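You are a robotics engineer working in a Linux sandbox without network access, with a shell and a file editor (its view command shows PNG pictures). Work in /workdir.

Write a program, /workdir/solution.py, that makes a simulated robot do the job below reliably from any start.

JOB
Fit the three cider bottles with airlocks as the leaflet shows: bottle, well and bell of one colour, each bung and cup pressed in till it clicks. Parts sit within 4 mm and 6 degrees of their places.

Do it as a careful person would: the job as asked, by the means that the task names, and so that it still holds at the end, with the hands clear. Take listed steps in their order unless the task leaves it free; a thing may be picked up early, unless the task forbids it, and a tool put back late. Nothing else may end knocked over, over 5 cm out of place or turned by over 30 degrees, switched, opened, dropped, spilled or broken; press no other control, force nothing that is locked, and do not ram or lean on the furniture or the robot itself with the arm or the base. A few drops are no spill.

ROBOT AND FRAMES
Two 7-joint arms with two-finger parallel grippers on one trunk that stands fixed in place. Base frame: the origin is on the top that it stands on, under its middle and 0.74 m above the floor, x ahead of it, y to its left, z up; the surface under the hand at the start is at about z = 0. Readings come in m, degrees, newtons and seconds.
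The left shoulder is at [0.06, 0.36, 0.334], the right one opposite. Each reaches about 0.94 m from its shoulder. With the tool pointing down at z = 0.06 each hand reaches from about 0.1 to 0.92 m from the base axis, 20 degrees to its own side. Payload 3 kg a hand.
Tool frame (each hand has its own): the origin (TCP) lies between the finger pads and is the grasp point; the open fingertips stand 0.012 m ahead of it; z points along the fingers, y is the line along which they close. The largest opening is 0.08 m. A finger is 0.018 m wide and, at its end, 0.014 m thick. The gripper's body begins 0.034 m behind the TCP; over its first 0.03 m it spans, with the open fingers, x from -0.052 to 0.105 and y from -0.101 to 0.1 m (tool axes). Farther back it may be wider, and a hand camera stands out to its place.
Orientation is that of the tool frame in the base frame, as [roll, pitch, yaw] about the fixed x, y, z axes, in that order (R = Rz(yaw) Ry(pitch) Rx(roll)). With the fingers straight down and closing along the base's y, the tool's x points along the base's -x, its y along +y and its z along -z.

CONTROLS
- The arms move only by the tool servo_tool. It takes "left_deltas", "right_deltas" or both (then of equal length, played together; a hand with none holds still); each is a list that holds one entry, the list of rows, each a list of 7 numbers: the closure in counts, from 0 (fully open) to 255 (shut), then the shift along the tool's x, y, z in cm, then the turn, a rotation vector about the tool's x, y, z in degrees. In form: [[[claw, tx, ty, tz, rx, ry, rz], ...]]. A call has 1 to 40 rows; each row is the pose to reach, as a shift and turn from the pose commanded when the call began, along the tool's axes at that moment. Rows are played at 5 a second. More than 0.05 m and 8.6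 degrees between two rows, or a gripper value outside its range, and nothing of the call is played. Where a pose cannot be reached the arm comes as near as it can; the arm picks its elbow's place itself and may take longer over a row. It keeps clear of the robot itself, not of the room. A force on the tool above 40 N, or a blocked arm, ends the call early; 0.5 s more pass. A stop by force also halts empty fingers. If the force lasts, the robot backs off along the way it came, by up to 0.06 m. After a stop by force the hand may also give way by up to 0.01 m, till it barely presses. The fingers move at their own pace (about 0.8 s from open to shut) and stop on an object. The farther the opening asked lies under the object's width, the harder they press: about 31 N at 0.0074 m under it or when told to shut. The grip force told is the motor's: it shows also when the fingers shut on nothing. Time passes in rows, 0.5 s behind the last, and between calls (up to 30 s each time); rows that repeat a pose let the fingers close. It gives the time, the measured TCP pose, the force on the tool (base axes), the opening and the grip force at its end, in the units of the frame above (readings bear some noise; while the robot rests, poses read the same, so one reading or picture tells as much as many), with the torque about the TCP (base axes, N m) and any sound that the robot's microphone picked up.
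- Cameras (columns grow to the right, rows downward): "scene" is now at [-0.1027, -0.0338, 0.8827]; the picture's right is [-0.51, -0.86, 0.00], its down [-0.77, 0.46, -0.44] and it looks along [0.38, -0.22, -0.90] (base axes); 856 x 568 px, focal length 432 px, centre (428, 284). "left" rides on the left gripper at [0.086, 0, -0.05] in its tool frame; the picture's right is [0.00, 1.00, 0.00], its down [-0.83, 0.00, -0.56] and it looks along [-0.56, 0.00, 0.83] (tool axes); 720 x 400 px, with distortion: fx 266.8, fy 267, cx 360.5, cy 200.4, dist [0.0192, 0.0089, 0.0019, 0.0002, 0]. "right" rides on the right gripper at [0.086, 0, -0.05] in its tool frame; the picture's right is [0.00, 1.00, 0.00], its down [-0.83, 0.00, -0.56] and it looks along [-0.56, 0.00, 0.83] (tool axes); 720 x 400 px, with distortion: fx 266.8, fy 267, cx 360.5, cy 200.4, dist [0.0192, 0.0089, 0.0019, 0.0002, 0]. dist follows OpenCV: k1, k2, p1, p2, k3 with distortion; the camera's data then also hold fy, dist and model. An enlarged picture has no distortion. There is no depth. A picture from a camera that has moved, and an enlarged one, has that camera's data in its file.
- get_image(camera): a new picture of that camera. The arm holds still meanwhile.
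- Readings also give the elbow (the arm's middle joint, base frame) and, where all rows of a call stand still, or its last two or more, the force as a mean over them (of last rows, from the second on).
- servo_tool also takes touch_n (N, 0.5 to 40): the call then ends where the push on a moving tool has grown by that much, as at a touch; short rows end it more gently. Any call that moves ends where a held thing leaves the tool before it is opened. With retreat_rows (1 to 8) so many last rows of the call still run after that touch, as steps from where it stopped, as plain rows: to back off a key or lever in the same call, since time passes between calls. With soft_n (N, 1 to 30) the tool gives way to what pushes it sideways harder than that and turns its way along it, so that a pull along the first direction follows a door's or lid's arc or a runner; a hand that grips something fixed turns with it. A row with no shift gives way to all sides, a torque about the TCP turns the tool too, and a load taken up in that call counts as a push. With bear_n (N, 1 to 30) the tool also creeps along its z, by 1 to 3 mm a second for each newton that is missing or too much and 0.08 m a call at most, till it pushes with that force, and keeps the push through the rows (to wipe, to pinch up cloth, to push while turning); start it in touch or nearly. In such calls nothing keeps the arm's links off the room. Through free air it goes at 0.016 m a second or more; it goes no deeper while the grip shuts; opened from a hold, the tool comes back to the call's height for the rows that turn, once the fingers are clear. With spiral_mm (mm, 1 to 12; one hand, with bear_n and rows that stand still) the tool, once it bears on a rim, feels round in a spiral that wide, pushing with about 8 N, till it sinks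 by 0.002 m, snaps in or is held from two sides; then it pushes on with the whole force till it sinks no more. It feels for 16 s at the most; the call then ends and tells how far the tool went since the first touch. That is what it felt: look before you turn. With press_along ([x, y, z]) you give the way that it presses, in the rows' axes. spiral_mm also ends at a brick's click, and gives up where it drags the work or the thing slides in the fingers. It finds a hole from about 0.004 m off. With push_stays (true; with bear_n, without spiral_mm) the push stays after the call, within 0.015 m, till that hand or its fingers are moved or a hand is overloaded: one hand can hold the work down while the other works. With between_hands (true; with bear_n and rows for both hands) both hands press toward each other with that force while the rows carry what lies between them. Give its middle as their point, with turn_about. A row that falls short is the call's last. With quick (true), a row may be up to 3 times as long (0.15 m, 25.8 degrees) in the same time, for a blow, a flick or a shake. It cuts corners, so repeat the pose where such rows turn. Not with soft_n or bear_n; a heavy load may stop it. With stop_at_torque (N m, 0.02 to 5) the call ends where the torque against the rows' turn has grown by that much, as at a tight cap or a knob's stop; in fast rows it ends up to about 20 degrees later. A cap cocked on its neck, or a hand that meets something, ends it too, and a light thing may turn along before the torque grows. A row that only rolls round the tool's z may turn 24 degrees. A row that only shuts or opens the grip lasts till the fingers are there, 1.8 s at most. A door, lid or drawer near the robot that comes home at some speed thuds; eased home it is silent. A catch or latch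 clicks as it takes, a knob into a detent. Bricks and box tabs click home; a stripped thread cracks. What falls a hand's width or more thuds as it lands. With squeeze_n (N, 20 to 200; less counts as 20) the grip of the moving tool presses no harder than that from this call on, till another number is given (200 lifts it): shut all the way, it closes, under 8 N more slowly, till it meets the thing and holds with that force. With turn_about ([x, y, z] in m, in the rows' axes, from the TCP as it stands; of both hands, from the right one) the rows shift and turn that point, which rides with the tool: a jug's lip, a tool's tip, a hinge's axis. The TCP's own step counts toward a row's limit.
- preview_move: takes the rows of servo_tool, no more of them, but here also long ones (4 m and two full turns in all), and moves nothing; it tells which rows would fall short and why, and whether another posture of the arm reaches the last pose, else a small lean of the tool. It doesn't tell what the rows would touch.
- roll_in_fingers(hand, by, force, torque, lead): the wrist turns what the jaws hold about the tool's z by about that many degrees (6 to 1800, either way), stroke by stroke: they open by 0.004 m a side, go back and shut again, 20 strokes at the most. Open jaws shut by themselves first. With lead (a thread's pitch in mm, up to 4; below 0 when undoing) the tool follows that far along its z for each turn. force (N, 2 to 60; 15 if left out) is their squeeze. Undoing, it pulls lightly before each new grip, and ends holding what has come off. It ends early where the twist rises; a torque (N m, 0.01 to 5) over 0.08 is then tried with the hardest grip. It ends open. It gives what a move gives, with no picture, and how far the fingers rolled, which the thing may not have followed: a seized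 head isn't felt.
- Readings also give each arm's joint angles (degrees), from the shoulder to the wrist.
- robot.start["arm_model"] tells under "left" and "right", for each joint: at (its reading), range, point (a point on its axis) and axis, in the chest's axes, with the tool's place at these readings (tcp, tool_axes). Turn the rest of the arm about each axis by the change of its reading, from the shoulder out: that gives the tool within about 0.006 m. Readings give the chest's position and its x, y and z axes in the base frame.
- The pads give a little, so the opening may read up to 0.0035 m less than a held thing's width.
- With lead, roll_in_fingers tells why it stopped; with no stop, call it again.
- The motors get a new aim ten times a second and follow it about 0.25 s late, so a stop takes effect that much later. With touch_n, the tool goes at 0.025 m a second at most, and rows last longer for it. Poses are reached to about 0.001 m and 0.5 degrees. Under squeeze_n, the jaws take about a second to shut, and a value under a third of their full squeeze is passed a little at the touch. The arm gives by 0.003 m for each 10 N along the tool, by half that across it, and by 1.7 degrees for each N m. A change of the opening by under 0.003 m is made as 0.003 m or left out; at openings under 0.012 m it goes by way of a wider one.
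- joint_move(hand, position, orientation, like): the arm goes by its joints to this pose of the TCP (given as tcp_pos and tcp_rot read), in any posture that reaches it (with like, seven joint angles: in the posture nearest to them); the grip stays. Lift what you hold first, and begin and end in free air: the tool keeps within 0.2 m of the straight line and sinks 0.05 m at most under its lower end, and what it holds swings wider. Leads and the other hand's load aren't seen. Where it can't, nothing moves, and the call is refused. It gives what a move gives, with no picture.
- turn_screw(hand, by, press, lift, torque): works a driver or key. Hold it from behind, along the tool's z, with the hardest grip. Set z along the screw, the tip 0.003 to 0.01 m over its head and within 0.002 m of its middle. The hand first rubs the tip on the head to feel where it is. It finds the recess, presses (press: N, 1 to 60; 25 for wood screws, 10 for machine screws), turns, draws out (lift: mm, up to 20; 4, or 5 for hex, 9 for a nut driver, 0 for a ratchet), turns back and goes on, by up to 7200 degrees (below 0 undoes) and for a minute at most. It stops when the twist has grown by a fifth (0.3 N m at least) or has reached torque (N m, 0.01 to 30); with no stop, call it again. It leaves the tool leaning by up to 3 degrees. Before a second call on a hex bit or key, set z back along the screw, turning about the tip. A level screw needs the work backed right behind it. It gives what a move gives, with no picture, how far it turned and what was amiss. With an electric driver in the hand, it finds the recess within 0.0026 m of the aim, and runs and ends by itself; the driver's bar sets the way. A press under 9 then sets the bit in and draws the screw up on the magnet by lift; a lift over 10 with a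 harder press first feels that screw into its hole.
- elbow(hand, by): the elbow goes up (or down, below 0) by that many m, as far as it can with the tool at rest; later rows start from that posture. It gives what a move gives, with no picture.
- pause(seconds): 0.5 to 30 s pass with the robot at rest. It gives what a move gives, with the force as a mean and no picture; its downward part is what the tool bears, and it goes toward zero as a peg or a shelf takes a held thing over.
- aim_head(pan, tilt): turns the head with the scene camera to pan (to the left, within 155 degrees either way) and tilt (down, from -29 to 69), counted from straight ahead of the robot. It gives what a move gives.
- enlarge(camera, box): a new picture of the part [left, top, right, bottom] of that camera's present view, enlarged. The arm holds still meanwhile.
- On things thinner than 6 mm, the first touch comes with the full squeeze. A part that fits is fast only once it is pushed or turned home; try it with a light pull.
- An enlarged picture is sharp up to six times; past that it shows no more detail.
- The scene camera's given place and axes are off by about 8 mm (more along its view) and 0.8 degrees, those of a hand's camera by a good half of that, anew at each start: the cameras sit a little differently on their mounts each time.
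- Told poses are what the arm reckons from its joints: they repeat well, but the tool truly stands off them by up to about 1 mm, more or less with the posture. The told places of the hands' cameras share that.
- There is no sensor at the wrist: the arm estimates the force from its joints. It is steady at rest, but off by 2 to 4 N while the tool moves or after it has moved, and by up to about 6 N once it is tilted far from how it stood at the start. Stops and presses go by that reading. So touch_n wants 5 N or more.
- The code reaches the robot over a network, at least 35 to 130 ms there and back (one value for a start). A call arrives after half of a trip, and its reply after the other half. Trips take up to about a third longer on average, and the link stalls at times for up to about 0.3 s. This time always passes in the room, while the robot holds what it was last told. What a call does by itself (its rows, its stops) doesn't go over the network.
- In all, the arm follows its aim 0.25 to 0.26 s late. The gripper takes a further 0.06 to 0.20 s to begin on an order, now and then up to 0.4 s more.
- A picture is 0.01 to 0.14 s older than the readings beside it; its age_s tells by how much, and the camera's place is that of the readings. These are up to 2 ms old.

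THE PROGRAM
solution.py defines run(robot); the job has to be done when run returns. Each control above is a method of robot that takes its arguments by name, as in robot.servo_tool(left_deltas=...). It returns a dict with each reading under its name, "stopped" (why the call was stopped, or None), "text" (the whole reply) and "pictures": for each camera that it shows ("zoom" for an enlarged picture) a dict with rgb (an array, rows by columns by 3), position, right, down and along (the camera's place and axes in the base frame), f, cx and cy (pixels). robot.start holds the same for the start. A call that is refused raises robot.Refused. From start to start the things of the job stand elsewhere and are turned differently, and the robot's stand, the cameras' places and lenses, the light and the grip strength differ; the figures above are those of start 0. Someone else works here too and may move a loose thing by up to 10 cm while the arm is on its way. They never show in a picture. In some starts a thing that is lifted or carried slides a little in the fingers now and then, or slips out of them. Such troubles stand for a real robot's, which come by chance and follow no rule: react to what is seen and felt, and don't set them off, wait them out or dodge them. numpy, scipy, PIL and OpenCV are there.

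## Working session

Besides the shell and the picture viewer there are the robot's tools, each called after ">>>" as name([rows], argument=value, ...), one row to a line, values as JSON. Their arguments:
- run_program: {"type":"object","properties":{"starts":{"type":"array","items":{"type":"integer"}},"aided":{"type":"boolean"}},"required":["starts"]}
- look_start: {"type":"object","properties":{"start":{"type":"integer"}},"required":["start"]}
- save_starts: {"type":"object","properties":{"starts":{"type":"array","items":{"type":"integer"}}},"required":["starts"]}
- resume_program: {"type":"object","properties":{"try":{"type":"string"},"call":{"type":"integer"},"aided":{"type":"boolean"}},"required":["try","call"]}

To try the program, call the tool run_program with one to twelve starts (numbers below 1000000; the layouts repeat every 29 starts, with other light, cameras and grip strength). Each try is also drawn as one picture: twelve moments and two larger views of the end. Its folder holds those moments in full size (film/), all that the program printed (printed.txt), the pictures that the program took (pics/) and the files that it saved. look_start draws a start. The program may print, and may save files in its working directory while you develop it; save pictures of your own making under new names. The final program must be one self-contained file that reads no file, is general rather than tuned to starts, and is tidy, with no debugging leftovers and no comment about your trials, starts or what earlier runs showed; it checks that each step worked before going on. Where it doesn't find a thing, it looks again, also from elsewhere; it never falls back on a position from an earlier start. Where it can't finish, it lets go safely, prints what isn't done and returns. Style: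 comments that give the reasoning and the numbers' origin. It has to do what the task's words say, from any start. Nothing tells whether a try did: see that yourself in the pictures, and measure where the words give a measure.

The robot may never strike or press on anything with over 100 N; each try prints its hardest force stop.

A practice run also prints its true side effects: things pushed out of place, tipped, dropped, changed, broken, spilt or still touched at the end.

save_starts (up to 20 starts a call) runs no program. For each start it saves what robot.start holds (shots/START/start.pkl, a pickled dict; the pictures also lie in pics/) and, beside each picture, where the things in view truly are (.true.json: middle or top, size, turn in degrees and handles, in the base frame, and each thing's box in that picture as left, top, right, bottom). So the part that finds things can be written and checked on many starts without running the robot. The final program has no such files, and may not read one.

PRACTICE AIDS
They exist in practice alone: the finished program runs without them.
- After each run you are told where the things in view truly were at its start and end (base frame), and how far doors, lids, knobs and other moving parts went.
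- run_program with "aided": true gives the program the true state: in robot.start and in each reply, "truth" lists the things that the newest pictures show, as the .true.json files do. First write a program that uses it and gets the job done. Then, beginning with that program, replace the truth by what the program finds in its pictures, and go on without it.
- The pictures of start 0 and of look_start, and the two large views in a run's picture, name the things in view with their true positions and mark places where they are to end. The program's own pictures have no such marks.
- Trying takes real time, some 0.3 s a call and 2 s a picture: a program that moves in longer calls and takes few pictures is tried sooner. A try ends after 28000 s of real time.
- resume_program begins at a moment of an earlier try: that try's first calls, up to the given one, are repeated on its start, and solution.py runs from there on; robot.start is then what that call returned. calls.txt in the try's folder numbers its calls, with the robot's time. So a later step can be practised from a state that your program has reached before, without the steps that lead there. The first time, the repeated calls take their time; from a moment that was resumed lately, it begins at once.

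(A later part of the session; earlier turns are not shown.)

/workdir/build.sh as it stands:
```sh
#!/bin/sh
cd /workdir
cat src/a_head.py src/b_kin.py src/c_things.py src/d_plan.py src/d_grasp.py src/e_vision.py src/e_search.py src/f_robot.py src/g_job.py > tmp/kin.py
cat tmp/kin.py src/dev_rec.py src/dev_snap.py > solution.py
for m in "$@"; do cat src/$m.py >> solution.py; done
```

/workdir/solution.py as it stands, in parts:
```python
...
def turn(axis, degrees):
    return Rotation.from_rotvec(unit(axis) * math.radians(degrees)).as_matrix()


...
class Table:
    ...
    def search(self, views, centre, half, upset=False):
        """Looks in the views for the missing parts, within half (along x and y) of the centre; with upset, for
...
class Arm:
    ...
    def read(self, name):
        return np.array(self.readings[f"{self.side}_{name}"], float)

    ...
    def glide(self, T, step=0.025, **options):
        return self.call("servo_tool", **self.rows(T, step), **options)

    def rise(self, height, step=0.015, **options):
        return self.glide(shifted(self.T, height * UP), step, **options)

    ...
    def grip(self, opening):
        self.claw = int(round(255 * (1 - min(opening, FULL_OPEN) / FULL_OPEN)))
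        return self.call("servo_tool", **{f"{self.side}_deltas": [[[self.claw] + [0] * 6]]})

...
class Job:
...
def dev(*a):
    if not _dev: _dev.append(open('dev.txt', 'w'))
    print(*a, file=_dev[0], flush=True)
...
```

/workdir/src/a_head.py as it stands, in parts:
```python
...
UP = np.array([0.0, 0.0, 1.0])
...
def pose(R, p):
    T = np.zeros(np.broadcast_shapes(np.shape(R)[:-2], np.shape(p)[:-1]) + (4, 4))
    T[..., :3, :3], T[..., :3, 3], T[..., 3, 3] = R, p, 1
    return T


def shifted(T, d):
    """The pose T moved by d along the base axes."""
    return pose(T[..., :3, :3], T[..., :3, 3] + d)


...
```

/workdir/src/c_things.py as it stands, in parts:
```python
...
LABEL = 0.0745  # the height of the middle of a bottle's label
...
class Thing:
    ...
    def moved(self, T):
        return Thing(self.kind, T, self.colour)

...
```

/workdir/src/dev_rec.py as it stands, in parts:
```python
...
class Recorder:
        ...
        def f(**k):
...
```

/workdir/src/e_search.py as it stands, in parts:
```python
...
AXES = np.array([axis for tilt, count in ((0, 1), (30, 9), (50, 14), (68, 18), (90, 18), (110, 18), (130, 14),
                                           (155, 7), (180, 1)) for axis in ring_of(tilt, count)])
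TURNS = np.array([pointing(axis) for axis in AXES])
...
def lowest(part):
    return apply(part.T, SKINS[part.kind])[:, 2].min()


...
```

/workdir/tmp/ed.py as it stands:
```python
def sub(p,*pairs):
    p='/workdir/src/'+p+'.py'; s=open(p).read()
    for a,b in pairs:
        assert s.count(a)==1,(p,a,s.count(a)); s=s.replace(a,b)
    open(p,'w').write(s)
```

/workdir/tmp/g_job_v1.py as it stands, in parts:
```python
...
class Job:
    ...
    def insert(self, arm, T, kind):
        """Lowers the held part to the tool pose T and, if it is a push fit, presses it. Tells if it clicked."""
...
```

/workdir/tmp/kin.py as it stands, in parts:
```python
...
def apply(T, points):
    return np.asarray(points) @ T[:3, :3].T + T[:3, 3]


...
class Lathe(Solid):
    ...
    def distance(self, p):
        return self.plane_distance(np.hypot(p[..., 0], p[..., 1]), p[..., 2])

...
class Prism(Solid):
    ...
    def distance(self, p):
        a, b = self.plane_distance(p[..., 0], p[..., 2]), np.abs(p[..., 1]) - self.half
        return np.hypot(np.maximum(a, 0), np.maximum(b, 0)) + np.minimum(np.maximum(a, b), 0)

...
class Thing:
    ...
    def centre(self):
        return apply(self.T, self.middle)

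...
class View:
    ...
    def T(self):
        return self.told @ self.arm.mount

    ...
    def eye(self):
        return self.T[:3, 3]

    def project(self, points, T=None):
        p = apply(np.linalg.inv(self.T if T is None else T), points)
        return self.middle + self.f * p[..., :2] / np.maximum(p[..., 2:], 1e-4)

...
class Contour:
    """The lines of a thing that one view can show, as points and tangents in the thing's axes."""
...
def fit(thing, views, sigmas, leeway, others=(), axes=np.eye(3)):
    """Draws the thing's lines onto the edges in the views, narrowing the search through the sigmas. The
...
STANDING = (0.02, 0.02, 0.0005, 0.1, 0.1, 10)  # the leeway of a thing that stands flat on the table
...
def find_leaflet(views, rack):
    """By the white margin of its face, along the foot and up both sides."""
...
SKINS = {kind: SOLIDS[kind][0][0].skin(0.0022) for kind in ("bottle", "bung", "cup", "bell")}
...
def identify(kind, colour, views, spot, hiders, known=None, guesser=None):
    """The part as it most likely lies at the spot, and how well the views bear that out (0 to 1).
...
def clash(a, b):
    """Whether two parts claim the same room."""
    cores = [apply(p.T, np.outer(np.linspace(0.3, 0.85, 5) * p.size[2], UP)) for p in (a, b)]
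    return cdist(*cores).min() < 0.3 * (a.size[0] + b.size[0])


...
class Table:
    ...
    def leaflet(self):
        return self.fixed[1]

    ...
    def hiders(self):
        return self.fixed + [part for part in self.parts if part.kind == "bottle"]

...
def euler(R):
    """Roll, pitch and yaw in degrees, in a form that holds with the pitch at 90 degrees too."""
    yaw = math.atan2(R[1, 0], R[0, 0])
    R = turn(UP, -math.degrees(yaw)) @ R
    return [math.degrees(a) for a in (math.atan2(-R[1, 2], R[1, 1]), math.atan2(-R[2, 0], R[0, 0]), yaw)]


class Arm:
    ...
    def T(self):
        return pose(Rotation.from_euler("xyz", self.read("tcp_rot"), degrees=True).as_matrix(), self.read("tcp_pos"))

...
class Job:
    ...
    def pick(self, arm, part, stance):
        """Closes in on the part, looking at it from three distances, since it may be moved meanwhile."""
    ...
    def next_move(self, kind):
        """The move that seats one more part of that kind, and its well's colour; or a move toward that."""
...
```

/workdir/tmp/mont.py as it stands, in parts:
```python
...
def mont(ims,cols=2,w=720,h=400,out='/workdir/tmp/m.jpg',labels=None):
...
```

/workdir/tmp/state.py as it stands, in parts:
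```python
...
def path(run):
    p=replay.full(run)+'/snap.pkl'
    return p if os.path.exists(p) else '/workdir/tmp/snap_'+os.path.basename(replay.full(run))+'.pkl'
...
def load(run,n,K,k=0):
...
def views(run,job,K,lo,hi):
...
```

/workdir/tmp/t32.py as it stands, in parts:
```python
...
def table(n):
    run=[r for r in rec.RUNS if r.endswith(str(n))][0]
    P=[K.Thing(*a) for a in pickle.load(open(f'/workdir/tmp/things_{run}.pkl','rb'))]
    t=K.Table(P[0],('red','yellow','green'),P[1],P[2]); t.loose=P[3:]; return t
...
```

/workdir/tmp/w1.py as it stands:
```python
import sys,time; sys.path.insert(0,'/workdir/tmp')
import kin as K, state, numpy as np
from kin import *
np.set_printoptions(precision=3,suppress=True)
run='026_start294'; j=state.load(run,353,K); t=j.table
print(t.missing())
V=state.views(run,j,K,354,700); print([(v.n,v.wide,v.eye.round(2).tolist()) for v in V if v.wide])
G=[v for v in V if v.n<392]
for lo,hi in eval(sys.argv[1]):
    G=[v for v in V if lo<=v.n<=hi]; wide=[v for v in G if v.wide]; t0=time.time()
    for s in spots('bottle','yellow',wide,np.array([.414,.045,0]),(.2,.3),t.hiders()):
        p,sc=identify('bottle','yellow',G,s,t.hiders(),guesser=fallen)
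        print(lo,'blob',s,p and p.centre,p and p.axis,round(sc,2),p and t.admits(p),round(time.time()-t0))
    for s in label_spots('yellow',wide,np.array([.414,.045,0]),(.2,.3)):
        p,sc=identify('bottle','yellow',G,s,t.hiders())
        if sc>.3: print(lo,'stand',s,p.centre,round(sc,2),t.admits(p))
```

View /workdir/tmp/m.jpg

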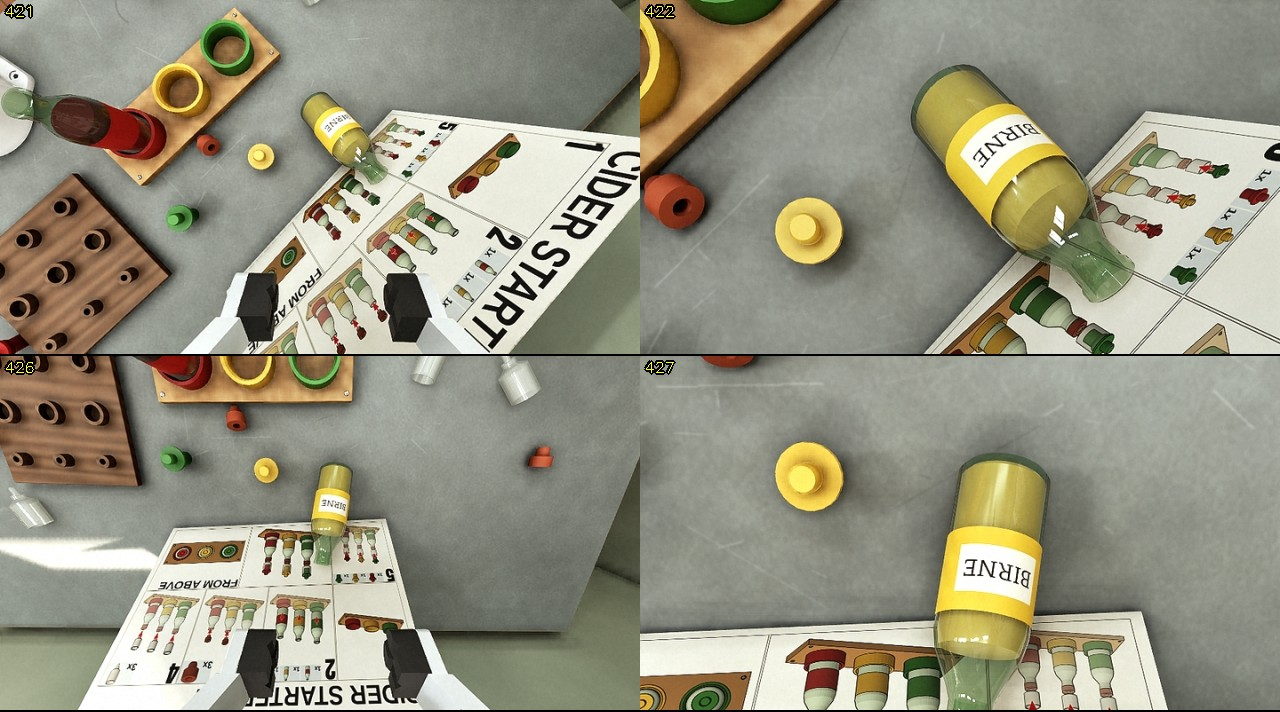

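```bash
cd /workdir; cat > tmp/e3.py <<'EOF'
import sys; sys.path.insert(0,'/workdir/tmp')
from ed import sub
sub('e_search',('''    """The few likeliest ways in which a bottle may lie, or lean on something, with its label at the spot."""
    found = []
    for R in TURNS[(AXES[:, 2] < 0.9) & (AXES[:, 2] > -0.4)]:
        guess = bottle.moved(pose(R, spot - LABEL * R[:, 2]))
        guess = guess.moved(shifted(guess.T, (0.004 - lowest(guess)) * UP))
        found.append(fit(guess, views[:2], (0.006, 0.003), (0.01, 0.01, 0.006, 8, 8, 8)))
    return [guess for guess, _ in sorted(found, key=lambda f: -f[1])[:5] if guess.toppled]
''','''    """The few likeliest ways in which a bottle may lie, or lean on something, at a spot of its colour. That may
    be anywhere along its body, as the cider can have the colour of the label."""
    found = []
    for R, height in itertools.product(TURNS[(AXES[:, 2] < 0.9) & (AXES[:, 2] > -0.4)], (0.025, 0.05, 0.075, 0.1)):
        guess = bottle.moved(pose(R, spot - height * R[:, 2]))
        guess = guess.moved(shifted(guess.T, (0.004 - lowest(guess)) * UP))
        guess = fit(guess, views[:2], (0.006, 0.003), (0.01, 0.01, 0.004, 8, 8, 8))[0]
        if guess.toppled and lowest(guess) > -0.01:
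            found.append(fit(guess, views[:2], (0.0015,), (0.004, 0.004, 0.004, 3, 3, 3)))
    return [guess for guess, _ in sorted(found, key=lambda f: -f[1])[:6]]
'''))
EOF
python3 tmp/e3.py; ./build.sh dev_main; export OMP_NUM_THREADS=1 OPENBLAS_NUM_THREADS=1; python3 tmp/w1.py "[(354,359),(421,427),(481,486),(547,552),(612,617)]" | tail -n +4 | grep blob
```

```text
354 blob [0.458 0.033 0.045] [0.503 0.024 0.065] [ 0.831 -0.141  0.537] 0.69 False 6
354 blob [ 0.432 -0.083  0.045] [ 0.396 -0.093  0.087] [-0.408 -0.125  0.904] 0.13 False 12
421 blob [0.448 0.031 0.045] [0.502 0.023 0.065] [ 0.849 -0.148  0.507] 0.66 False 12
421 blob [ 0.434 -0.083  0.045] [ 0.439 -0.093  0.09 ] [ 0.322 -0.119  0.939] 0.21 False 23
481 blob [0.454 0.031 0.045] [0.503 0.023 0.066] [ 0.841 -0.155  0.519] 0.63 False 10
481 blob [ 0.432 -0.083  0.045] [ 0.42  -0.075  0.042] [ 0.957  0.    -0.289] 0.17 False 21
547 blob [0.448 0.033 0.045] [0.502 0.023 0.065] [ 0.849 -0.145  0.507] 0.64 False 10
547 blob [ 0.434 -0.083  0.045] [ 0.432 -0.057  0.067] [0.203 0.741 0.639] 0.2 False 21
612 blob [0.448 0.037 0.045] [0.502 0.024 0.064] [ 0.847 -0.145  0.512] 0.62 False 11
612 blob [ 0.434 -0.079  0.045] [ 0.444 -0.055  0.088] [0.093 0.362 0.928] 0.22 False 21
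```

```bash
cd /workdir; cat > tmp/w2.py <<'EOF'
import sys,time; sys.path.insert(0,'/workdir/tmp')
import kin as K, state, numpy as np
from kin import *
np.set_printoptions(precision=3,suppress=True)
run='026_start294'; j=state.load(run,353,K); t=j.table
G=state.views(run,j,K,421,427)
p,sc=identify('bottle','yellow',G,np.array([.448,.031,.045]),t.hiders(),guesser=fallen)
S=apply(p.T,SKINS['bottle'])
for f in t.fixed[:3]: d=f.distance(S); print(f,d.min(),(d<-.003).mean(),(d<-.008).mean(),f.T[:3,3])
print(lowest(p)); print([(str(o),clash(p,o)) for o in t.parts if clash(p,o)])
t.loose.append(p); t0=time.time()
m,c=j.next_move('bottle'); print(m.part,c,m.side,m.cost,m.pick.T,m.place.T,time.time()-t0)
import cv2
v=G[3]; im=(v.rgb[:,:,::-1]*255).astype(np.uint8).copy()
for th,col in((p,(255,0,0)),(t.leaflet,(0,0,255))):
    for u in v.project(apply(th.T,Contour(th,v).points)): cv2.circle(im,(int(u[0]),int(u[1])),1,col,-1)
cv2.imwrite('/workdir/tmp/m.jpg',im)
EOF
export OMP_NUM_THREADS=1 OPENBLAS_NUM_THREADS=1; python3 tmp/w2.py
```

```text
snapshot 353 the yellow bottle has slipped from the fingers
rack 0.07364014969939202 0.0 0.0 [ 0.27 -0.1   0.  ]
leaflet -0.022222831374514133 0.11988804229513295 0.07137303685274451 [ 0.609 -0.071  0.003]
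board 0.3282059146430051 0.0 0.0 [ 0.345 -0.442 -0.001]
-0.00047945772785728397
[]
yellow bottle None left 7.549501793623376 [[-0.999  0.036  0.032  0.503]
 [ 0.042  0.974  0.222  0.023]
 [-0.023  0.223 -0.975  0.068]
 [ 0.     0.     0.     1.   ]] [[ 0.47  -0.342 -0.814  0.182]
 [-0.171 -0.94   0.296  0.129]
 [-0.866  0.    -0.5    0.087]
 [ 0.     0.     0.     1.   ]] 1.013381004333496
```

View /workdir/tmp/m.jpg

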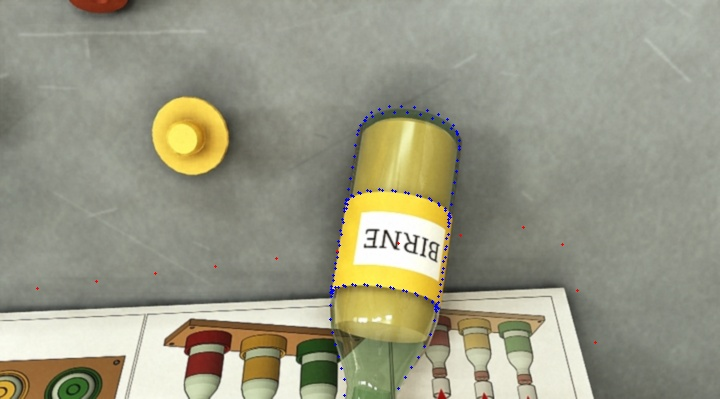

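```bash
cd /workdir; cat > tmp/w3.py <<'EOF'
import sys,time; sys.path.insert(0,'/workdir/tmp')
import kin as K, state, numpy as np
from kin import *
np.set_printoptions(precision=4,suppress=True)
run='026_start294'; j=state.load(run,353,K); t=j.table
print('model',t.leaflet.T[:3,3],euler(t.leaflet.T[:3,:3]))
for lo,hi in((1,62),(330,351),(354,359),(421,427),(547,560)):
    G=state.views(run,j,K,lo,hi)
    p,s=fit(t.leaflet,G,(0.01,0.005,0.0025,0.0012,.0007),STANDING); print(lo,p.T[:3,3],np.round(euler(p.T[:3,:3]),1),round(s,2),round(fit(t.leaflet,G,(.0007,),(1e-5,)*6)[1],2))
    if lo>400: p,s=find_leaflet([v for v in G if v.wide],t.rack); print('  find',p.T[:3,3],np.round(euler(p.T[:3,:3]),1),round(s,2))
EOF
export OMP_NUM_THREADS=1 OPENBLAS_NUM_THREADS=1; python3 tmp/w3.py; grep -i -E "leaflet" runs/026_start294/*.txt | cut -c1-200 | head
```

```text
snapshot 353 the yellow bottle has slipped from the fingers
model [ 0.6091 -0.0706  0.0028] [-0.059109877610355764, 0.035147269523706136, 7.230924693314118]
1 [ 0.6087 -0.0707  0.0038] [-0.1  0.1  7.2] 0.75 0.75
330 [ 0.6102 -0.0796  0.0029] [-0.1  0.   7.2] 0.83 0.76
354 [ 0.6331 -0.0706  0.0032] [-0.1  0.   2.6] 0.77 0.07
421 [ 0.6333 -0.0785  0.0027] [-0.   0.   4.8] 0.53 0.12
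  find [ 0.6326 -0.0711  0.0004] [-0.  -0.1  2.7] 0.78
547 [ 0.6325 -0.0719  0.0026] [-0.  -0.1  2.7] 0.74 0.15
  find [ 0.6324 -0.0723  0.0011] [-0.  -0.   2.8] 0.74
```

```bash
cd /workdir; cat > tmp/e4.py <<'EOF'
import sys; sys.path.insert(0,'/workdir/tmp')
from ed import sub
sub('e_search',('''        sunk = part.kind == "bottle" and any((thing.distance(skin) < -0.003).mean() > 0.02 for thing in self.fixed[:3])
        return not sunk and not any(clash(part, other) for other in self.parts)
''','''        sunk = any((wood.distance(skin) < -0.003).mean() > 0.02 for wood in (self.rack, self.board))
        return not (sunk and part.kind == "bottle") and not any(clash(part, other) for other in self.parts)

    def follow(self, views):
        """The leaflet and the board stand loose, and a falling part may have pushed them."""
        for thing in (self.leaflet, self.board):
            pushed, support = fit(thing, views, (0.01, 0.005, 0.0025, 0.0012), STANDING)
            if support > max(0.55, fit(thing, views, (0.0012,), STANDING)[1] + 0.2):
                self.fixed[self.fixed.index(thing)] = pushed
'''),
('''    @property
    def parts(self):''','''    @property
    def board(self):
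        return self.fixed[2]

    @property
    def parts(self):'''))
sub('g_job',('''                    table.search(views, place, (0.2, 0.3), upset=True)
''','''                    table.follow(views)
                    table.search(views, place, (0.2, 0.3), upset=True)
'''))
EOF
python3 tmp/e4.py; cat > src/dev_drop.py <<'EOF'


_count = {}
def _nth(tag):
    _count[tag] = _count.get(tag, 0) + 1
    return _count[tag]
def _aided(job): return bool(job.robot.start.get('truth'))
_lih = Job.look_in_hand
def _lih2(self, arm, beyond=0.0):
    if _aided(self) and not beyond and arm.load.kind == 'bottle' and _nth('lift') == 1:
        dev('DROP bottle')
        k = int(abs(arm.T[1, 3]) * 1e4) % 4
        arm.rise(-0.085)
        arm.glide(pose(turn([[0, 1, 0], [1, 0, 0], [0, -1, 0], [-1, 0, 0]][k], 28), [0, 0, 0]) @ pose(arm.T[:3, :3], [0, 0, 0]) + pose(np.zeros((3, 3)), arm.T[:3, 3]) - pose(np.zeros((3, 3)), [0, 0, 0]))
        arm.grip(0.08)
    return _lih(self, arm, beyond)
Job.look_in_hand = _lih2
_ent = Job.enter
def _ent2(self, arm, T):
    if _aided(self) and _nth(arm.load.kind) == 2:
        dev('DROP at seat', arm.load.kind)
        arm.grip(arm.opening + 0.016)
    return _ent(self, arm, T)
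Job.enter = _ent2
EOF
./build.sh dev_main dev_drop; python3 -c "
import ast;ast.parse(open('solution.py').read())"; export OMP_NUM_THREADS=1 OPENBLAS_NUM_THREADS=1; timeout 500 python3 tmp/t35.py 0 1 2 3
```

```text
0 17s aside 2 
1 30s aside 3  bun>:10p
2 26s aside 3 
3 25s aside 2 
```

>>> run_program(starts=[292,293,296,301,302,303], aided=true)

```text
start 292: the program ran to its end; ended at 1854 s after 1454 calls; force stops 2, the hardest at 60 N; side effects: none; picture: runs/027_start292/film.png
truly, at the start (base frame, m): green cider bottle middle [0.296, 0.676, 0.084], turned 22.0 degrees; green airlock bell middle [0.13, 0.129, 0.023], turned -177.0 degrees; yellow airlock bell middle [0.532, -0.032, 0.028], turned 87.0 degrees; red cider bottle middle [0.376, 0.486, 0.084], turned -172.0 degrees; red airlock bell middle [0.444, 0.098, 0.028], turned -59.0 degrees; rubber bung middle [0.17, -0.191, 0.016], turned -46.0 degrees; airlock cup middle [0.52, 0.035, 0.019], turned 65.0 degrees; rubber bung middle [0.156, 0.177, 0.016], turned 72.0 degrees; airlock cup middle [0.345, 0.156, 0.019], turned 93.0 degrees; rubber bung middle [0.515, -0.114, 0.016], turned -70.0 degrees; airlock cup middle [0.239, -0.1, 0.019], turned 95.0 degrees; leaflet middle [0.611, 0.287, 0.133], turned -86.0 degrees; airlock board middle [0.374, -0.045, 0.016], turned -86.0 degrees
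truly, at the end (base frame, m): green cider bottle middle [0.27, 0.35, 0.1], turned 85.0 degrees; green airlock bell middle [0.407, 0.19, 0.018], turned -38.0 degrees; yellow cider bottle middle [0.271, 0.25, 0.1], turned 109.0 degrees; yellow airlock bell middle [0.532, -0.032, 0.028], turned 87.0 degrees; red cider bottle middle [0.27, 0.151, 0.1], turned 127.0 degrees; red airlock bell middle [0.444, 0.098, 0.028], turned -59.0 degrees; rubber bung middle [0.271, 0.25, 0.185], turned -97.0 degrees; airlock cup middle [0.033, 0.477, 0.019], turned 59.0 degrees; rubber bung middle [0.27, 0.35, 0.185], turned 5.0 degrees; airlock cup middle [0.271, 0.25, 0.225], turned 68.0 degrees; rubber bung middle [0.27, 0.151, 0.185], turned 67.0 degrees; airlock cup middle [0.27, 0.35, 0.225], turned 80.0 degrees
Trying anew: the red bottle has slipped from the fingers.
Trying anew: the green bottle has slipped from the fingers.
Trying anew: the bung has slipped from the fingers.
Trying anew: the cup has slipped from the fingers.
Trying anew: the cup is no longer where it was.
Trying anew: the cup does not sit on its seat.
Trying anew: the cup is no longer where it was.
Trying anew: the left hand was held up: stopped in row 2 (left hand): the force on the tool passed its limit at 47 N (the readings are from after the stop); the commanded pose is now the measured one.
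Trying anew: the cup has slipped from the fingers.
Trying anew: the cup is no longer where it was.
Trying anew: no way is found to take a cup.
Trying anew: no way is found to take a cup.
Trying anew: the cup lies otherwise than planned for.
Trying anew: no way is found to take a cup.
Trying anew: no way is found for the left arm.
Trying anew: the cup is no longer where it was.
Trying anew: no way is found to take a cup.
Trying anew: the left arm cannot move straight on.
Trying anew: the left arm cannot move straight on.
Trying anew: the left arm cannot move straight on.
Trying anew: the left arm cannot move straight on.
Trying anew: the left arm cannot move straight on.
Trying anew: the left arm cannot move straight on.
Trying anew: the left arm cannot move straight on.
Trying anew: the left arm cannot move straight on.
Trying anew: the left arm cannot move straight on.
Not done: cup at the red well, bell at the green well, bell at the yellow well, bell at the red well.

start 293: the program ran to its end; ended at 1811 s after 1460 calls; force stops 1, the hardest at 88 N; side effects: none; picture: runs/027_start293/film.png
truly, at the start (base frame, m): green cider bottle middle [0.339, 0.47, 0.084], turned -96.0 degrees; green airlock bell middle [0.376, -0.138, 0.043], turned 3.0 degrees; yellow cider bottle middle [0.232, 0.539, 0.084], turned 74.0 degrees; yellow airlock bell middle [0.342, 0.074, 0.028], turned 80.0 degrees; red cider bottle middle [0.4, 0.3, 0.084], turned -34.0 degrees; red airlock bell middle [0.319, -0.193, 0.043], turned 85.0 degrees; rubber bung middle [0.228, -0.185, 0.031], turned 148.0 degrees; airlock cup middle [0.376, -0.043, 0.034], turned -60.0 degrees; rubber bung middle [0.162, -0.002, 0.016], turned 115.0 degrees; airlock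 cup middle [0.138, -0.183, 0.019], turned 146.0 degrees; rubber bung middle [0.338, -0.321, 0.016], turned -56.0 degrees; airlock cup middle [0.317, -0.059, 0.034], turned 5.0 degrees; leaflet middle [0.615, 0.1, 0.133], turned -87.0 degrees; airlock board middle [0.284, -0.148, 0.016], turned -93.0 degrees
truly, at the end (base frame, m): green cider bottle middle [0.27, 0.251, 0.1], turned 60.0 degrees; green airlock bell middle [0.269, 0.252, 0.255], turned -46.0 degrees; yellow cider bottle middle [0.27, 0.149, 0.1], turned -10.0 degrees; yellow airlock bell middle [0.269, 0.15, 0.255], turned 74.0 degrees; red cider bottle middle [0.269, 0.051, 0.1], turned -75.0 degrees; red airlock bell middle [0.268, 0.051, 0.255], turned 31.0 degrees; rubber bung middle [0.269, 0.051, 0.185], turned 110.0 degrees; airlock cup middle [0.269, 0.251, 0.225], turned 33.0 degrees; rubber bung middle [0.27, 0.149, 0.185], turned -67.0 degrees; airlock cup middle [0.269, 0.051, 0.225], turned -36.0 degrees; rubber bung middle [0.27, 0.251, 0.185], turned -68.0 degrees; airlock cup middle [0.27, 0.149, 0.225], turned 56.0 degrees
Trying anew: the green bottle has slipped from the fingers.
Trying anew: no way is found to take a bottle.
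Trying anew: the red bottle has slipped from the fingers.
Trying anew: the left arm did not arrive as planned.
Trying anew: the red bottle is no longer where it was.
Trying anew: the bung has slipped from the fingers.
Trying anew: the cup has slipped from the fingers.
Trying anew: the cup is no longer where it was.
Trying anew: the cup is no longer where it was.
Trying anew: the green bell has slipped from the fingers.
All three bottles are fitted with their airlocks.

start 296: the program ran to its end; ended at 1311 s after 1157 calls; force stops 0; side effects: none; picture: runs/027_start296/film.png
truly, at the start (base frame, m): green cider bottle middle [0.085, 0.219, 0.084], turned -19.0 degrees; green airlock bell middle [0.166, -0.273, 0.028], turned 54.0 degrees; yellow cider bottle middle [0.331, 0.243, 0.084], turned -55.0 degrees; yellow airlock bell middle [0.384, -0.547, 0.043], turned 173.0 degrees; red cider bottle middle [0.137, -0.049, 0.084], turned 164.0 degrees; rubber bung middle [0.224, -0.099, 0.032], turned 58.0 degrees; airlock cup middle [0.272, -0.425, 0.034], turned 143.0 degrees; rubber bung middle [0.449, -0.507, 0.031], turned -169.0 degrees; airlock cup middle [0.36, -0.631, 0.019], turned 10.0 degrees; rubber bung middle [0.42, -0.603, 0.016], turned -85.0 degrees; airlock cup middle [0.443, -0.216, 0.019], turned -156.0 degrees; leaflet middle [0.583, -0.098, 0.133], turned -91.0 degrees; airlock board middle [0.333, -0.453, 0.016], turned -85.0 degrees
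truly, at the end (base frame, m): green cider bottle middle [0.27, -0.051, 0.1], turned 53.0 degrees; green airlock bell middle [0.27, -0.051, 0.255], turned 109.0 degrees; yellow cider bottle middle [0.27, -0.151, 0.1], turned -62.0 degrees; yellow airlock bell middle [0.271, -0.151, 0.255], turned -51.0 degrees; red cider bottle middle [0.27, -0.249, 0.1], turned 174.0 degrees; red airlock bell middle [0.271, -0.25, 0.255], turned -44.0 degrees; rubber bung middle [0.271, -0.249, 0.185], turned 68.0 degrees; airlock cup middle [0.27, -0.051, 0.225], turned 27.0 degrees; rubber bung middle [0.27, -0.051, 0.185], turned -142.0 degrees; airlock cup middle [0.271, -0.151, 0.225], turned -35.0 degrees; rubber bung middle [0.271, -0.151, 0.185], turned 53.0 degrees; airlock cup middle [0.271, -0.249, 0.225], turned -20.0 degrees
Trying anew: the yellow bottle has slipped from the fingers.
Trying anew: the yellow bottle has slipped from the fingers.
Trying anew: the bung has slipped from the fingers.
Trying anew: the cup has slipped from the fingers.
Trying anew: the green bell has slipped from the fingers.
All three bottles are fitted with their airlocks.

start 301: the program ran to its end; ended at 1533 s after 1153 calls; force stops 0; side effects: none; picture: runs/027_start301/film.png
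truly, at the start (base frame, m): green cider bottle middle [0.311, 0.198, 0.084], turned 45.0 degrees; green airlock bell middle [0.282, -0.496, 0.043], turned -60.0 degrees; yellow cider bottle middle [0.223, 0.329, 0.084], turned -90.0 degrees; yellow airlock bell middle [0.431, -0.043, 0.028], turned 101.0 degrees; red cider bottle middle [0.111, 0.067, 0.084], turned -99.0 degrees; red airlock bell middle [0.17, -0.157, 0.028], turned -178.0 degrees; rubber bung middle [0.317, -0.235, 0.014], turned 0.0 degrees; airlock cup middle [0.47, -0.479, 0.019], turned 66.0 degrees; rubber bung middle [0.343, -0.063, 0.016], turned -46.0 degrees; airlock cup middle [0.23, -0.105, 0.035], turned 12.0 degrees; rubber bung middle [0.184, -0.354, 0.014], turned 8.0 degrees; airlock cup middle [0.25, -0.229, 0.019], turned 82.0 degrees; leaflet middle [0.611, -0.089, 0.133], turned -79.0 degrees; airlock board middle [0.323, -0.386, 0.016], turned -86.0 degrees
truly, at the end (base frame, m): green cider bottle middle [0.269, 0.051, 0.1], turned 152.0 degrees; green airlock bell middle [0.281, -0.495, 0.043], turned -60.0 degrees; yellow cider bottle middle [0.269, -0.05, 0.1], turned -78.0 degrees; yellow airlock bell middle [0.431, -0.043, 0.028], turned 101.0 degrees; red cider bottle middle [0.269, -0.151, 0.1], turned -72.0 degrees; red airlock bell middle [0.17, -0.157, 0.028], turned -178.0 degrees; rubber bung middle [0.275, 0.047, 0.195], turned 9.0 degrees; airlock cup middle [0.469, -0.478, 0.019], turned 67.0 degrees; rubber bung middle [0.269, -0.151, 0.186], turned -23.0 degrees; airlock cup middle [0.23, -0.105, 0.035], turned 12.0 degrees; rubber bung middle [0.183, -0.356, 0.013], turned -1.0 degrees; airlock cup middle [0.478, 0.282, 0.019], turned 130.0 degrees
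Trying anew: the bung is no longer where it was.
Trying anew: the bung is no longer where it was.
Trying anew: the bung is no longer where it was.
Trying anew: the bung is no longer where it was.
Trying anew: the bung is no longer where it was.
Trying anew: the bung lies otherwise than planned for.
Trying anew: the bung is no longer where it was.
Trying anew: the bung lies otherwise than planned for.
Trying anew: the fingers did not close on the bung as they should.
Trying anew: the bung is no longer where it was.
Trying anew: the bung is no longer where it was.
Trying anew: the bung is no longer where it was.
Trying anew: the bung is no longer where it was.
Trying anew: the bung is no longer where it was.
Trying anew: the bung is no longer where it was.
Trying anew: the bung is no longer where it was.
Trying anew: the left hand was held up: stopped in row 2 (left hand): the force on the tool changed by as much as was asked; the commanded pose now lies on the row's line, as far along as the tool got.
Trying anew: the fingers did not close on the bung as they should.
Trying anew: the bung lies otherwise than planned for.
Trying anew: the right hand was held up: stopped in row 12 (right hand): the force on the tool changed by as much as was asked; the commanded pose now lies on the row's line, as far along as the tool got.
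Trying anew: the fingers did not close on the bung as they should.
Trying anew: the bung lies otherwise than planned for.
Trying anew: the green bottle has slipped from the fingers.
Trying anew: the red bottle has slipped from the fingers.
Trying anew: the red bottle is no longer where it was.
Trying anew: the bung has slipped from the fingers.
Not done: bung at the green well, bung at the yellow well, cup at the green well, cup at the yellow well, cup at the red well, bell at the green well, bell at the yellow well, bell at the red well.

start 302: the program ran to its end; ended at 1292 s after 1168 calls; force stops 0; side effects: none; picture: runs/027_start302/film.png
truly, at the start (base frame, m): green cider bottle middle [0.231, 0.275, 0.084], turned 119.0 degrees; green airlock bell middle [0.437, -0.173, 0.028], turned 165.0 degrees; yellow cider bottle middle [0.17, 0.131, 0.084], turned -94.0 degrees; yellow airlock bell middle [0.412, -0.479, 0.028], turned -34.0 degrees; red cider bottle middle [0.387, 0.122, 0.084], turned 61.0 degrees; red airlock bell middle [0.36, -0.204, 0.028], turned 130.0 degrees; rubber bung middle [0.314, -0.442, 0.031], turned -118.0 degrees; airlock cup middle [0.301, -0.303, 0.034], turned -145.0 degrees; airlock cup middle [0.364, -0.064, 0.02], turned 29.0 degrees; rubber bung middle [0.205, -0.273, 0.016], turned 40.0 degrees; airlock cup middle [0.369, -0.6, 0.019], turned 20.0 degrees; leaflet middle [0.61, -0.128, 0.133], turned -99.0 degrees; airlock board middle [0.296, -0.416, 0.016], turned -109.0 degrees
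truly, at the end (base frame, m): green cider bottle middle [0.269, 0.05, 0.1], turned 140.0 degrees; green airlock bell middle [0.269, 0.049, 0.255], turned -111.0 degrees; yellow cider bottle middle [0.27, -0.049, 0.1], turned -104.0 degrees; yellow airlock bell middle [0.269, -0.05, 0.255], turned 31.0 degrees; red cider bottle middle [0.27, -0.149, 0.1], turned 56.0 degrees; red airlock bell middle [0.27, -0.148, 0.255], turned 161.0 degrees; rubber bung middle [0.27, -0.149, 0.185], turned -17.0 degrees; airlock cup middle [0.27, -0.049, 0.225], turned 21.0 degrees; rubber bung middle [0.27, -0.05, 0.185], turned 145.0 degrees; airlock cup middle [0.269, 0.05, 0.225], turned 8.0 degrees; rubber bung middle [0.269, 0.05, 0.185], turned 7.0 degrees; airlock cup middle [0.27, -0.149, 0.225], turned -28.0 degrees
Trying anew: the red bottle has slipped from the fingers.
Trying anew: the yellow bottle has slipped from the fingers.
Trying anew: the bung has slipped from the fingers.
Trying anew: the cup has slipped from the fingers.
Trying anew: the green bell has slipped from the fingers.
All three bottles are fitted with their airlocks.

start 303: the program ran to its end; ended at 2223 s after 1940 calls; force stops 1, the hardest at 60 N; side effects: none; picture: runs/027_start303/film.png
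truly, at the start (base frame, m): green cider bottle middle [0.262, 0.41, 0.084], turned 117.0 degrees; yellow cider bottle middle [0.416, 0.091, 0.084], turned 158.0 degrees; yellow airlock bell middle [0.21, -0.188, 0.018], turned 140.0 degrees; red cider bottle middle [0.408, 0.316, 0.084], turned 38.0 degrees; red airlock bell middle [0.166, -0.288, 0.028], turned -55.0 degrees; rubber bung middle [0.364, -0.311, 0.03], turned -114.0 degrees; airlock cup middle [0.456, -0.006, 0.019], turned -23.0 degrees; rubber bung middle [0.17, -0.054, 0.016], turned -58.0 degrees; airlock cup middle [0.462, -0.122, 0.019], turned -95.0 degrees; rubber bung middle [0.473, -0.309, 0.016], turned -72.0 degrees; airlock cup middle [0.406, -0.131, 0.019], turned -167.0 degrees; leaflet middle [0.588, 0.05, 0.133], turned -86.0 degrees; airlock board middle [0.335, -0.331, 0.016], turned -91.0 degrees
truly, at the end (base frame, m): green cider bottle middle [0.269, 0.1, 0.1], turned 123.0 degrees; green airlock bell middle [0.201, -0.495, 0.023], turned -37.0 degrees; yellow cider bottle middle [0.27, -0.001, 0.1], turned 163.0 degrees; yellow airlock bell middle [0.419, 0.498, 0.018], turned -55.0 degrees; red cider bottle middle [0.27, -0.1, 0.1], turned -4.0 degrees; red airlock bell middle [0.166, -0.288, 0.028], turned -55.0 degrees; rubber bung middle [0.335, -0.12, 0.024], turned 71.0 degrees; airlock cup middle [0.373, -0.131, 0.021], turned -91.0 degrees; rubber bung middle [0.269, 0.1, 0.185], turned -7.0 degrees; airlock cup middle [0.77, 0.195, 0.019], turned 92.0 degrees; rubber bung middle [0.27, -0.001, 0.185], turned -8.0 degrees; airlock cup middle [0.27, -0.001, 0.225], turned 81.0 degrees
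Trying anew: the yellow bottle has slipped from the fingers.
Trying anew: the red bottle has slipped from the fingers.
Trying anew: the bung has slipped from the fingers.
Trying anew: the cup has slipped from the fingers.
Trying anew: the cup is no longer where it was.
Trying anew: the cup had to be left where it was.
Trying anew: the cup does not sit on its seat.
Trying anew: no way is found for the left arm.
Trying anew: the cup is no longer where it was.
Trying anew: the cup is no longer where it was.
Trying anew: the cup is no longer where it was.
Trying anew: no way is found for the left arm.
Trying anew: no way is found for the left arm.
Trying anew: no way is found for the left arm.
Trying anew: no way is found for the left arm.
Trying anew: the cup lies otherwise than planned for.
Trying anew: the cup lies otherwise than planned for.
Trying anew: the left hand was held up: None.
Trying anew: the left hand was held up: None.
Trying anew: the left hand was held up: None.
Trying anew: the left hand was held up: None.
Trying anew: the left hand was held up: None.
Trying anew: the left hand was held up: None.
Trying anew: the left hand was held up: None.
Trying anew: the left hand was held up: None.
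Trying anew: the cup does not sit on its seat.
Not done: cup at the green well, cup at the red well, bell at the green well, bell at the yellow well, bell at the red well.
```

```bash
cd /workdir; grep -n -E "MOVE|TROUBLE|DROP|stopped|hunt|REFUS" runs/027_start293/dev.txt | grep -v TOUCH | cut -c1-210 | head -44
```

```text
2:[65] MOVE cup at [ 0.318 -0.059  0.034] tilt 90 -> [0.513 0.602 0.022] left cost 3.7 slant -75 h 73.0 cpu 34
12:[113] MOVE bung at [ 0.162 -0.002  0.016] tilt 180 -> [ 0.487 -0.322  0.032] right cost 5.1 slant -135 h 1.5 cpu 40
21:[154] MOVE cup at [ 0.139 -0.184  0.019] tilt 90 -> [0.382 0.673 0.027] left cost 4.1 slant -90 h 52.0 cpu 49
30:[205] MOVE green bottle at [0.339 0.471 0.084] tilt 0 -> green left cost 0.6 slant 30 h 156.0 cpu 53
36:DROP bottle
37:TROUBLE the green bottle has slipped from the fingers [0.3388 0.4349 0.1189]
38:[226] t=317 hunt missing [] cpu 62
39:TROUBLE no way is found to take a bottle [0.3279 0.5034 0.0284]
40:[229] t=329 hunt missing [] cpu 73
41:[229] MOVE green bottle at [0.328 0.504 0.028] tilt 90 -> [ 0.411 -0.386  0.051] left cost 16.3 slant 75 h 50.2 cpu 74
51:[262] MOVE yellow bottle at [0.234 0.54  0.083] tilt 0 -> yellow left cost 0.6 slant 30 h 156.0 cpu 76
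64:[304] MOVE red bottle at [0.402 0.3   0.084] tilt 0 -> red left cost 0.3 slant 15 h 156.0 cpu 77
74:DROP at seat bottle
75:TROUBLE the red bottle has slipped from the fingers [0.2709 0.0499 0.1361]
76:[368] t=549 hunt missing [] cpu 153
77:[368] MOVE red bottle at [0.272 0.064 0.081] tilt 55 -> red left cost 4.8 slant 60 h 85.0 cpu 153
78:[372] joint_move ['stopped (left hand): the force on the tool passed its limit at 88 N (the readings are from after the stop)']
79:TROUBLE the left arm did not arrive as planned None
80:[372] MOVE red bottle at [0.272 0.064 0.081] tilt 55 -> red right cost 4.9 slant 60 h 85.0 cpu 154
81:TROUBLE the red bottle is no longer where it was [0.2722 0.0645 0.0806]
82:[398] t=600 hunt missing [] cpu 163
83:[398] MOVE green bottle at [ 0.412 -0.382  0.086] tilt 2 -> green right cost 0.6 slant -15 h 156.0 cpu 163
96:[434] MOVE red bottle at [0.272 0.049 0.1  ] tilt 0 -> red right cost 0.5 slant 0 h 156.0 cpu 165
109:[460] MOVE bung at [ 0.339 -0.322  0.016] tilt 0 -> green right cost 1.0 slant -30 h 26.5 cpu 168
125:[505] MOVE bung at [ 0.229 -0.184  0.031] tilt 0 -> red left cost 1.5 slant -15 h 26.5 cpu 171
135:DROP at seat bung
136:TROUBLE the bung has slipped from the fingers [0.2711 0.0517 0.2058]
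140:TROUBLE the bung does not sit on its seat [0.27  0.15  0.185]
149:[739] t=1000 hunt missing [] cpu 199
150:[739] MOVE bung at [ 0.48  -0.319  0.015] tilt 90 -> yellow right cost 2.5 slant -45 h 26.5 cpu 199
169:[803] MOVE cup at [0.48  0.591 0.019] tilt 90 -> yellow left cost 1.3 slant -60 h 52.0 cpu 203
184:[848] MOVE cup at [ 0.376 -0.043  0.034] tilt 90 -> green left cost 1.3 slant 60 h 52.0 cpu 205
194:DROP at seat cup
195:TROUBLE the cup has slipped from the fingers [0.2713 0.2496 0.2449]
196:[950] t=1232 hunt missing [] cpu 220
197:[950] MOVE cup at [-0.018 -0.667  0.027] tilt 49 -> red right cost 1.2 slant 60 h 52.0 cpu 222
198:TROUBLE the cup is no longer where it was [-0.0181 -0.6665  0.027 ]
199:[964] t=1250 hunt missing [] cpu 223
200:[964] MOVE cup at [-0.038 -0.514  0.039] tilt 9 -> red right cost 1.0 slant 45 h 52.0 cpu 225
201:TROUBLE the cup is no longer where it was [-0.0382 -0.5137  0.0386]
208:[1161] t=1478 hunt missing [] cpu 246
209:[1161] MOVE cup at [0.376 0.66  0.019] tilt 90 -> red left cost 2.0 slant -90 h 52.0 cpu 247
224:[1206] MOVE red bell at [ 0.319 -0.193  0.043] tilt 0 -> red left cost 0.6 slant 0 h 51.5 cpu 249
236:[1243] servo_tool ['the left tool went since the first touch: [-0.0036, 0.0003, -0.0075]', 'stopped in row 2 (left hand): it sank and bears again, or is held from two sides']
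```

```bash
cd /workdir; grep -v -E "held|enter|press|line_up|proud" runs/027_start301/dev.txt | cut -c1-170 | head -60
```

```text
[62] t=64 survey [('green bottle', [0.31, 0.198, 0.084], 0), ('yellow bottle', [0.223, 0.328, 0.084], 0), ('red bottle', [0.111, 0.067, 0.083], 0), ('green bell', [0.281,
[62] MOVE cup at [ 0.25  -0.23   0.019] tilt 90 -> [0.495 0.285 0.027] left cost 6.2 slant 75 h 53.3 cpu 37
[82] t=118 relocate cup err [ 1.2 -1.  -0.2] tilt 90.0/90 sup 0.61
[85] t=121 relocate cup err [ 1.4 -1.  -0.1] tilt 90.0/90 sup 0.56
[85] t=121 relocate cup err [ 1.4 -1.  -0.1] tilt 90.0/90 sup 0.59
[88] t=125 relocate cup err [ 4.4 -0.9 -0.2] tilt 90.0/90 sup 0.50
[88] t=125 relocate cup err [ 1.8 -0.9 -0. ] tilt 89.9/90 sup 0.54
[106] servo_tool ['stopped in row 8 (left hand): TOUCH']
[109] t=151 relocate cup err [ 0.3 -0.4 -0.1] tilt 90.0/90 sup 0.60
[109] MOVE bung at [ 0.184 -0.355  0.014] tilt 65 -> [0.41  0.379 0.047] left cost 8.1 slant 30 h 43.9 cpu 45
[122] t=172 relocate bung err [1.3 1.8 0.3] tilt 65.0/64 sup 0.73
[125] t=174 relocate bung err [-0.9  1.1  0. ] tilt 65.1/64 sup 0.57
[125] t=174 relocate bung err [-0.5  1.  -1.2] tilt 62.2/64 sup 0.62
TROUBLE the bung is no longer where it was [ 0.1835 -0.353   0.0128]
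[149] t=204 hunt missing [] cpu 48
[149] MOVE bung at [ 0.184 -0.354  0.014] tilt 65 -> [0.41  0.379 0.047] left cost 10.9 slant 30 h 43.9 cpu 52
[168] t=233 relocate bung err [1.7 1.9 0.3] tilt 65.0/64 sup 0.72
[171] t=235 relocate bung err [0.9 1.9 0.1] tilt 65.0/64 sup 0.53
[171] t=235 relocate bung err [1.3 1.6 0.1] tilt 65.1/64 sup 0.61
TROUBLE the bung is no longer where it was [ 0.1853 -0.3524  0.0141]
[197] t=266 hunt missing [] cpu 54
[197] MOVE bung at [ 0.184 -0.354  0.014] tilt 65 -> [0.41  0.379 0.047] left cost 13.9 slant 30 h 43.9 cpu 58
[218] t=298 relocate bung err [1.2 1.8 0.3] tilt 65.0/64 sup 0.73
[221] t=301 relocate bung err [-1.1  0.4  0.2] tilt 65.0/64 sup 0.59
[221] t=301 relocate bung err [0.3 1.8 0.1] tilt 65.0/64 sup 0.63
TROUBLE the bung is no longer where it was [ 0.1843 -0.3522  0.0141]
[244] t=328 hunt missing [] cpu 59
[244] MOVE bung at [ 0.183 -0.355  0.014] tilt 65 -> [0.41  0.379 0.047] left cost 16.9 slant 30 h 43.9 cpu 63
[263] t=356 relocate bung err [1.2 1.7 0.3] tilt 65.0/64 sup 0.73
[266] t=358 relocate bung err [-0.8  1.2  0.1] tilt 65.0/64 sup 0.56
[266] t=358 relocate bung err [1.  1.6 0.1] tilt 65.0/64 sup 0.62
TROUBLE the bung is no longer where it was [ 0.185  -0.3524  0.0141]
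[289] t=386 hunt missing [] cpu 64
[289] MOVE bung at [ 0.184 -0.355  0.014] tilt 65 -> [0.41  0.379 0.047] left cost 19.8 slant 30 h 43.9 cpu 68
[307] t=412 relocate bung err [1.5 1.9 0.3] tilt 65.0/64 sup 0.72
[310] t=414 relocate bung err [-1.3  0.2  0.1] tilt 65.0/64 sup 0.57
[310] t=414 relocate bung err [-0.   1.4 -0.9] tilt 61.9/64 sup 0.61
TROUBLE the bung is no longer where it was [ 0.184  -0.3526  0.0131]
[333] t=441 hunt missing [] cpu 70
[333] MOVE bung at [ 0.184 -0.354  0.014] tilt 65 -> [0.41  0.379 0.047] left cost 22.8 slant 30 h 43.9 cpu 73
[351] t=467 relocate bung err [1.8 2.1 0.3] tilt 65.0/64 sup 0.73
[354] t=470 relocate bung err [-1.2  0.1  0.1] tilt 65.0/64 sup 0.58
[354] t=470 relocate bung err [1.2 1.5 0.2] tilt 65.0/64 sup 0.61
[357] t=474 relocate bung err [-3.8 -1.9  0.2] tilt 65.0/64 sup 0.51
TROUBLE the bung lies otherwise than planned for None
[358] MOVE bung at [ 0.18  -0.356  0.014] tilt 65 -> [0.412 0.38  0.047] left cost 26.6 slant 38 h 44.0 cpu 77
[362] t=481 relocate bung err [1.1 2.1 0.4] tilt 65.0/64 sup 0.74
[365] t=483 relocate bung err [-1.  -0.2  0.7] tilt 70.7/64 sup 0.68
[365] t=483 relocate bung err [0.5 2.1 0.2] tilt 65.0/64 sup 0.67
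TROUBLE the bung is no longer where it was [ 0.1845 -0.3519  0.0142]
[389] t=511 hunt missing [] cpu 79
[389] MOVE bung at [ 0.184 -0.354  0.014] tilt 65 -> [0.41  0.379 0.047] left cost 28.8 slant 30 h 43.9 cpu 82
[408] t=538 relocate bung err [1.4 2.8 0.3] tilt 65.0/64 sup 0.72
[411] t=540 relocate bung err [-0.8  0.3  0.1] tilt 65.0/64 sup 0.59
[411] t=540 relocate bung err [0.7 1.4 0. ] tilt 65.1/64 sup 0.62
[414] t=544 relocate bung err [-4.9 -2.9  0.2] tilt 65.0/64 sup 0.47
TROUBLE the bung lies otherwise than planned for None
[415] MOVE bung at [ 0.179 -0.357  0.014] tilt 65 -> [0.412 0.38  0.047] left cost 32.6 slant 38 h 44.0 cpu 86
[419] t=551 relocate bung err [0.9 1.8 0.4] tilt 65.0/64 sup 0.73
[422] t=553 relocate bung err [-1.1 -0.4  0.2] tilt 69.3/64 sup 0.70
```

```bash
cd /workdir; python3 - <<'EOF'
import sys; sys.path.insert(0,'tmp')
import kin as K, state, numpy as np, mont, cv2
from kin import *
run='027_start301'
j=state.load(run,122,K); b=[p for p in j.table.loose if p.kind=='bung' and abs(p.centre[1]+.355)<.02][0]
j=state.load(run,128,K); b=[p for p in j.table.loose if p.kind=='bung' and abs(p.centre[1]+.355)<.02][0]
V=state.views(run,j,K,120,128)+state.views(run,j,K,163,174); ims=[]
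for v in V:
    im=(v.rgb[:,:,::-1]*255*np.where(np.isnan(v.blank),.6,1)[...,None]).astype(np.uint8).copy()
    for u in v.project(apply(b.T,Contour(b,v).points)): cv2.circle(im,(int(u[0]),int(u[1])),2,(255,0,0),-1)
    ims.append(im); print(v.n,v.tool[:3,3].round(3),v.tool[:3,2].round(2),v.eye.round(3))
mont.mont(ims,3,480,267,labels=[v.n for v in V])
EOF
```

```text
snapshot 122 relocate
snapshot 128 relocate
122 [ 0.219 -0.281  0.1  ] [-0.22 -0.55 -0.81] [ 0.287 -0.205  0.092]
125 [ 0.209 -0.31   0.056] [-0.22 -0.56 -0.8 ] [ 0.277 -0.235  0.047]
128 [ 0.201 -0.333  0.027] [-0.28 -0.47 -0.84] [ 0.272 -0.26   0.023]
168 [ 0.22  -0.282  0.099] [-0.23 -0.54 -0.81] [ 0.289 -0.206  0.091]
171 [ 0.21  -0.31   0.056] [-0.22 -0.56 -0.8 ] [ 0.279 -0.235  0.047]
174 [ 0.201 -0.33   0.027] [-0.22 -0.56 -0.8 ] [ 0.27  -0.255  0.019]
```

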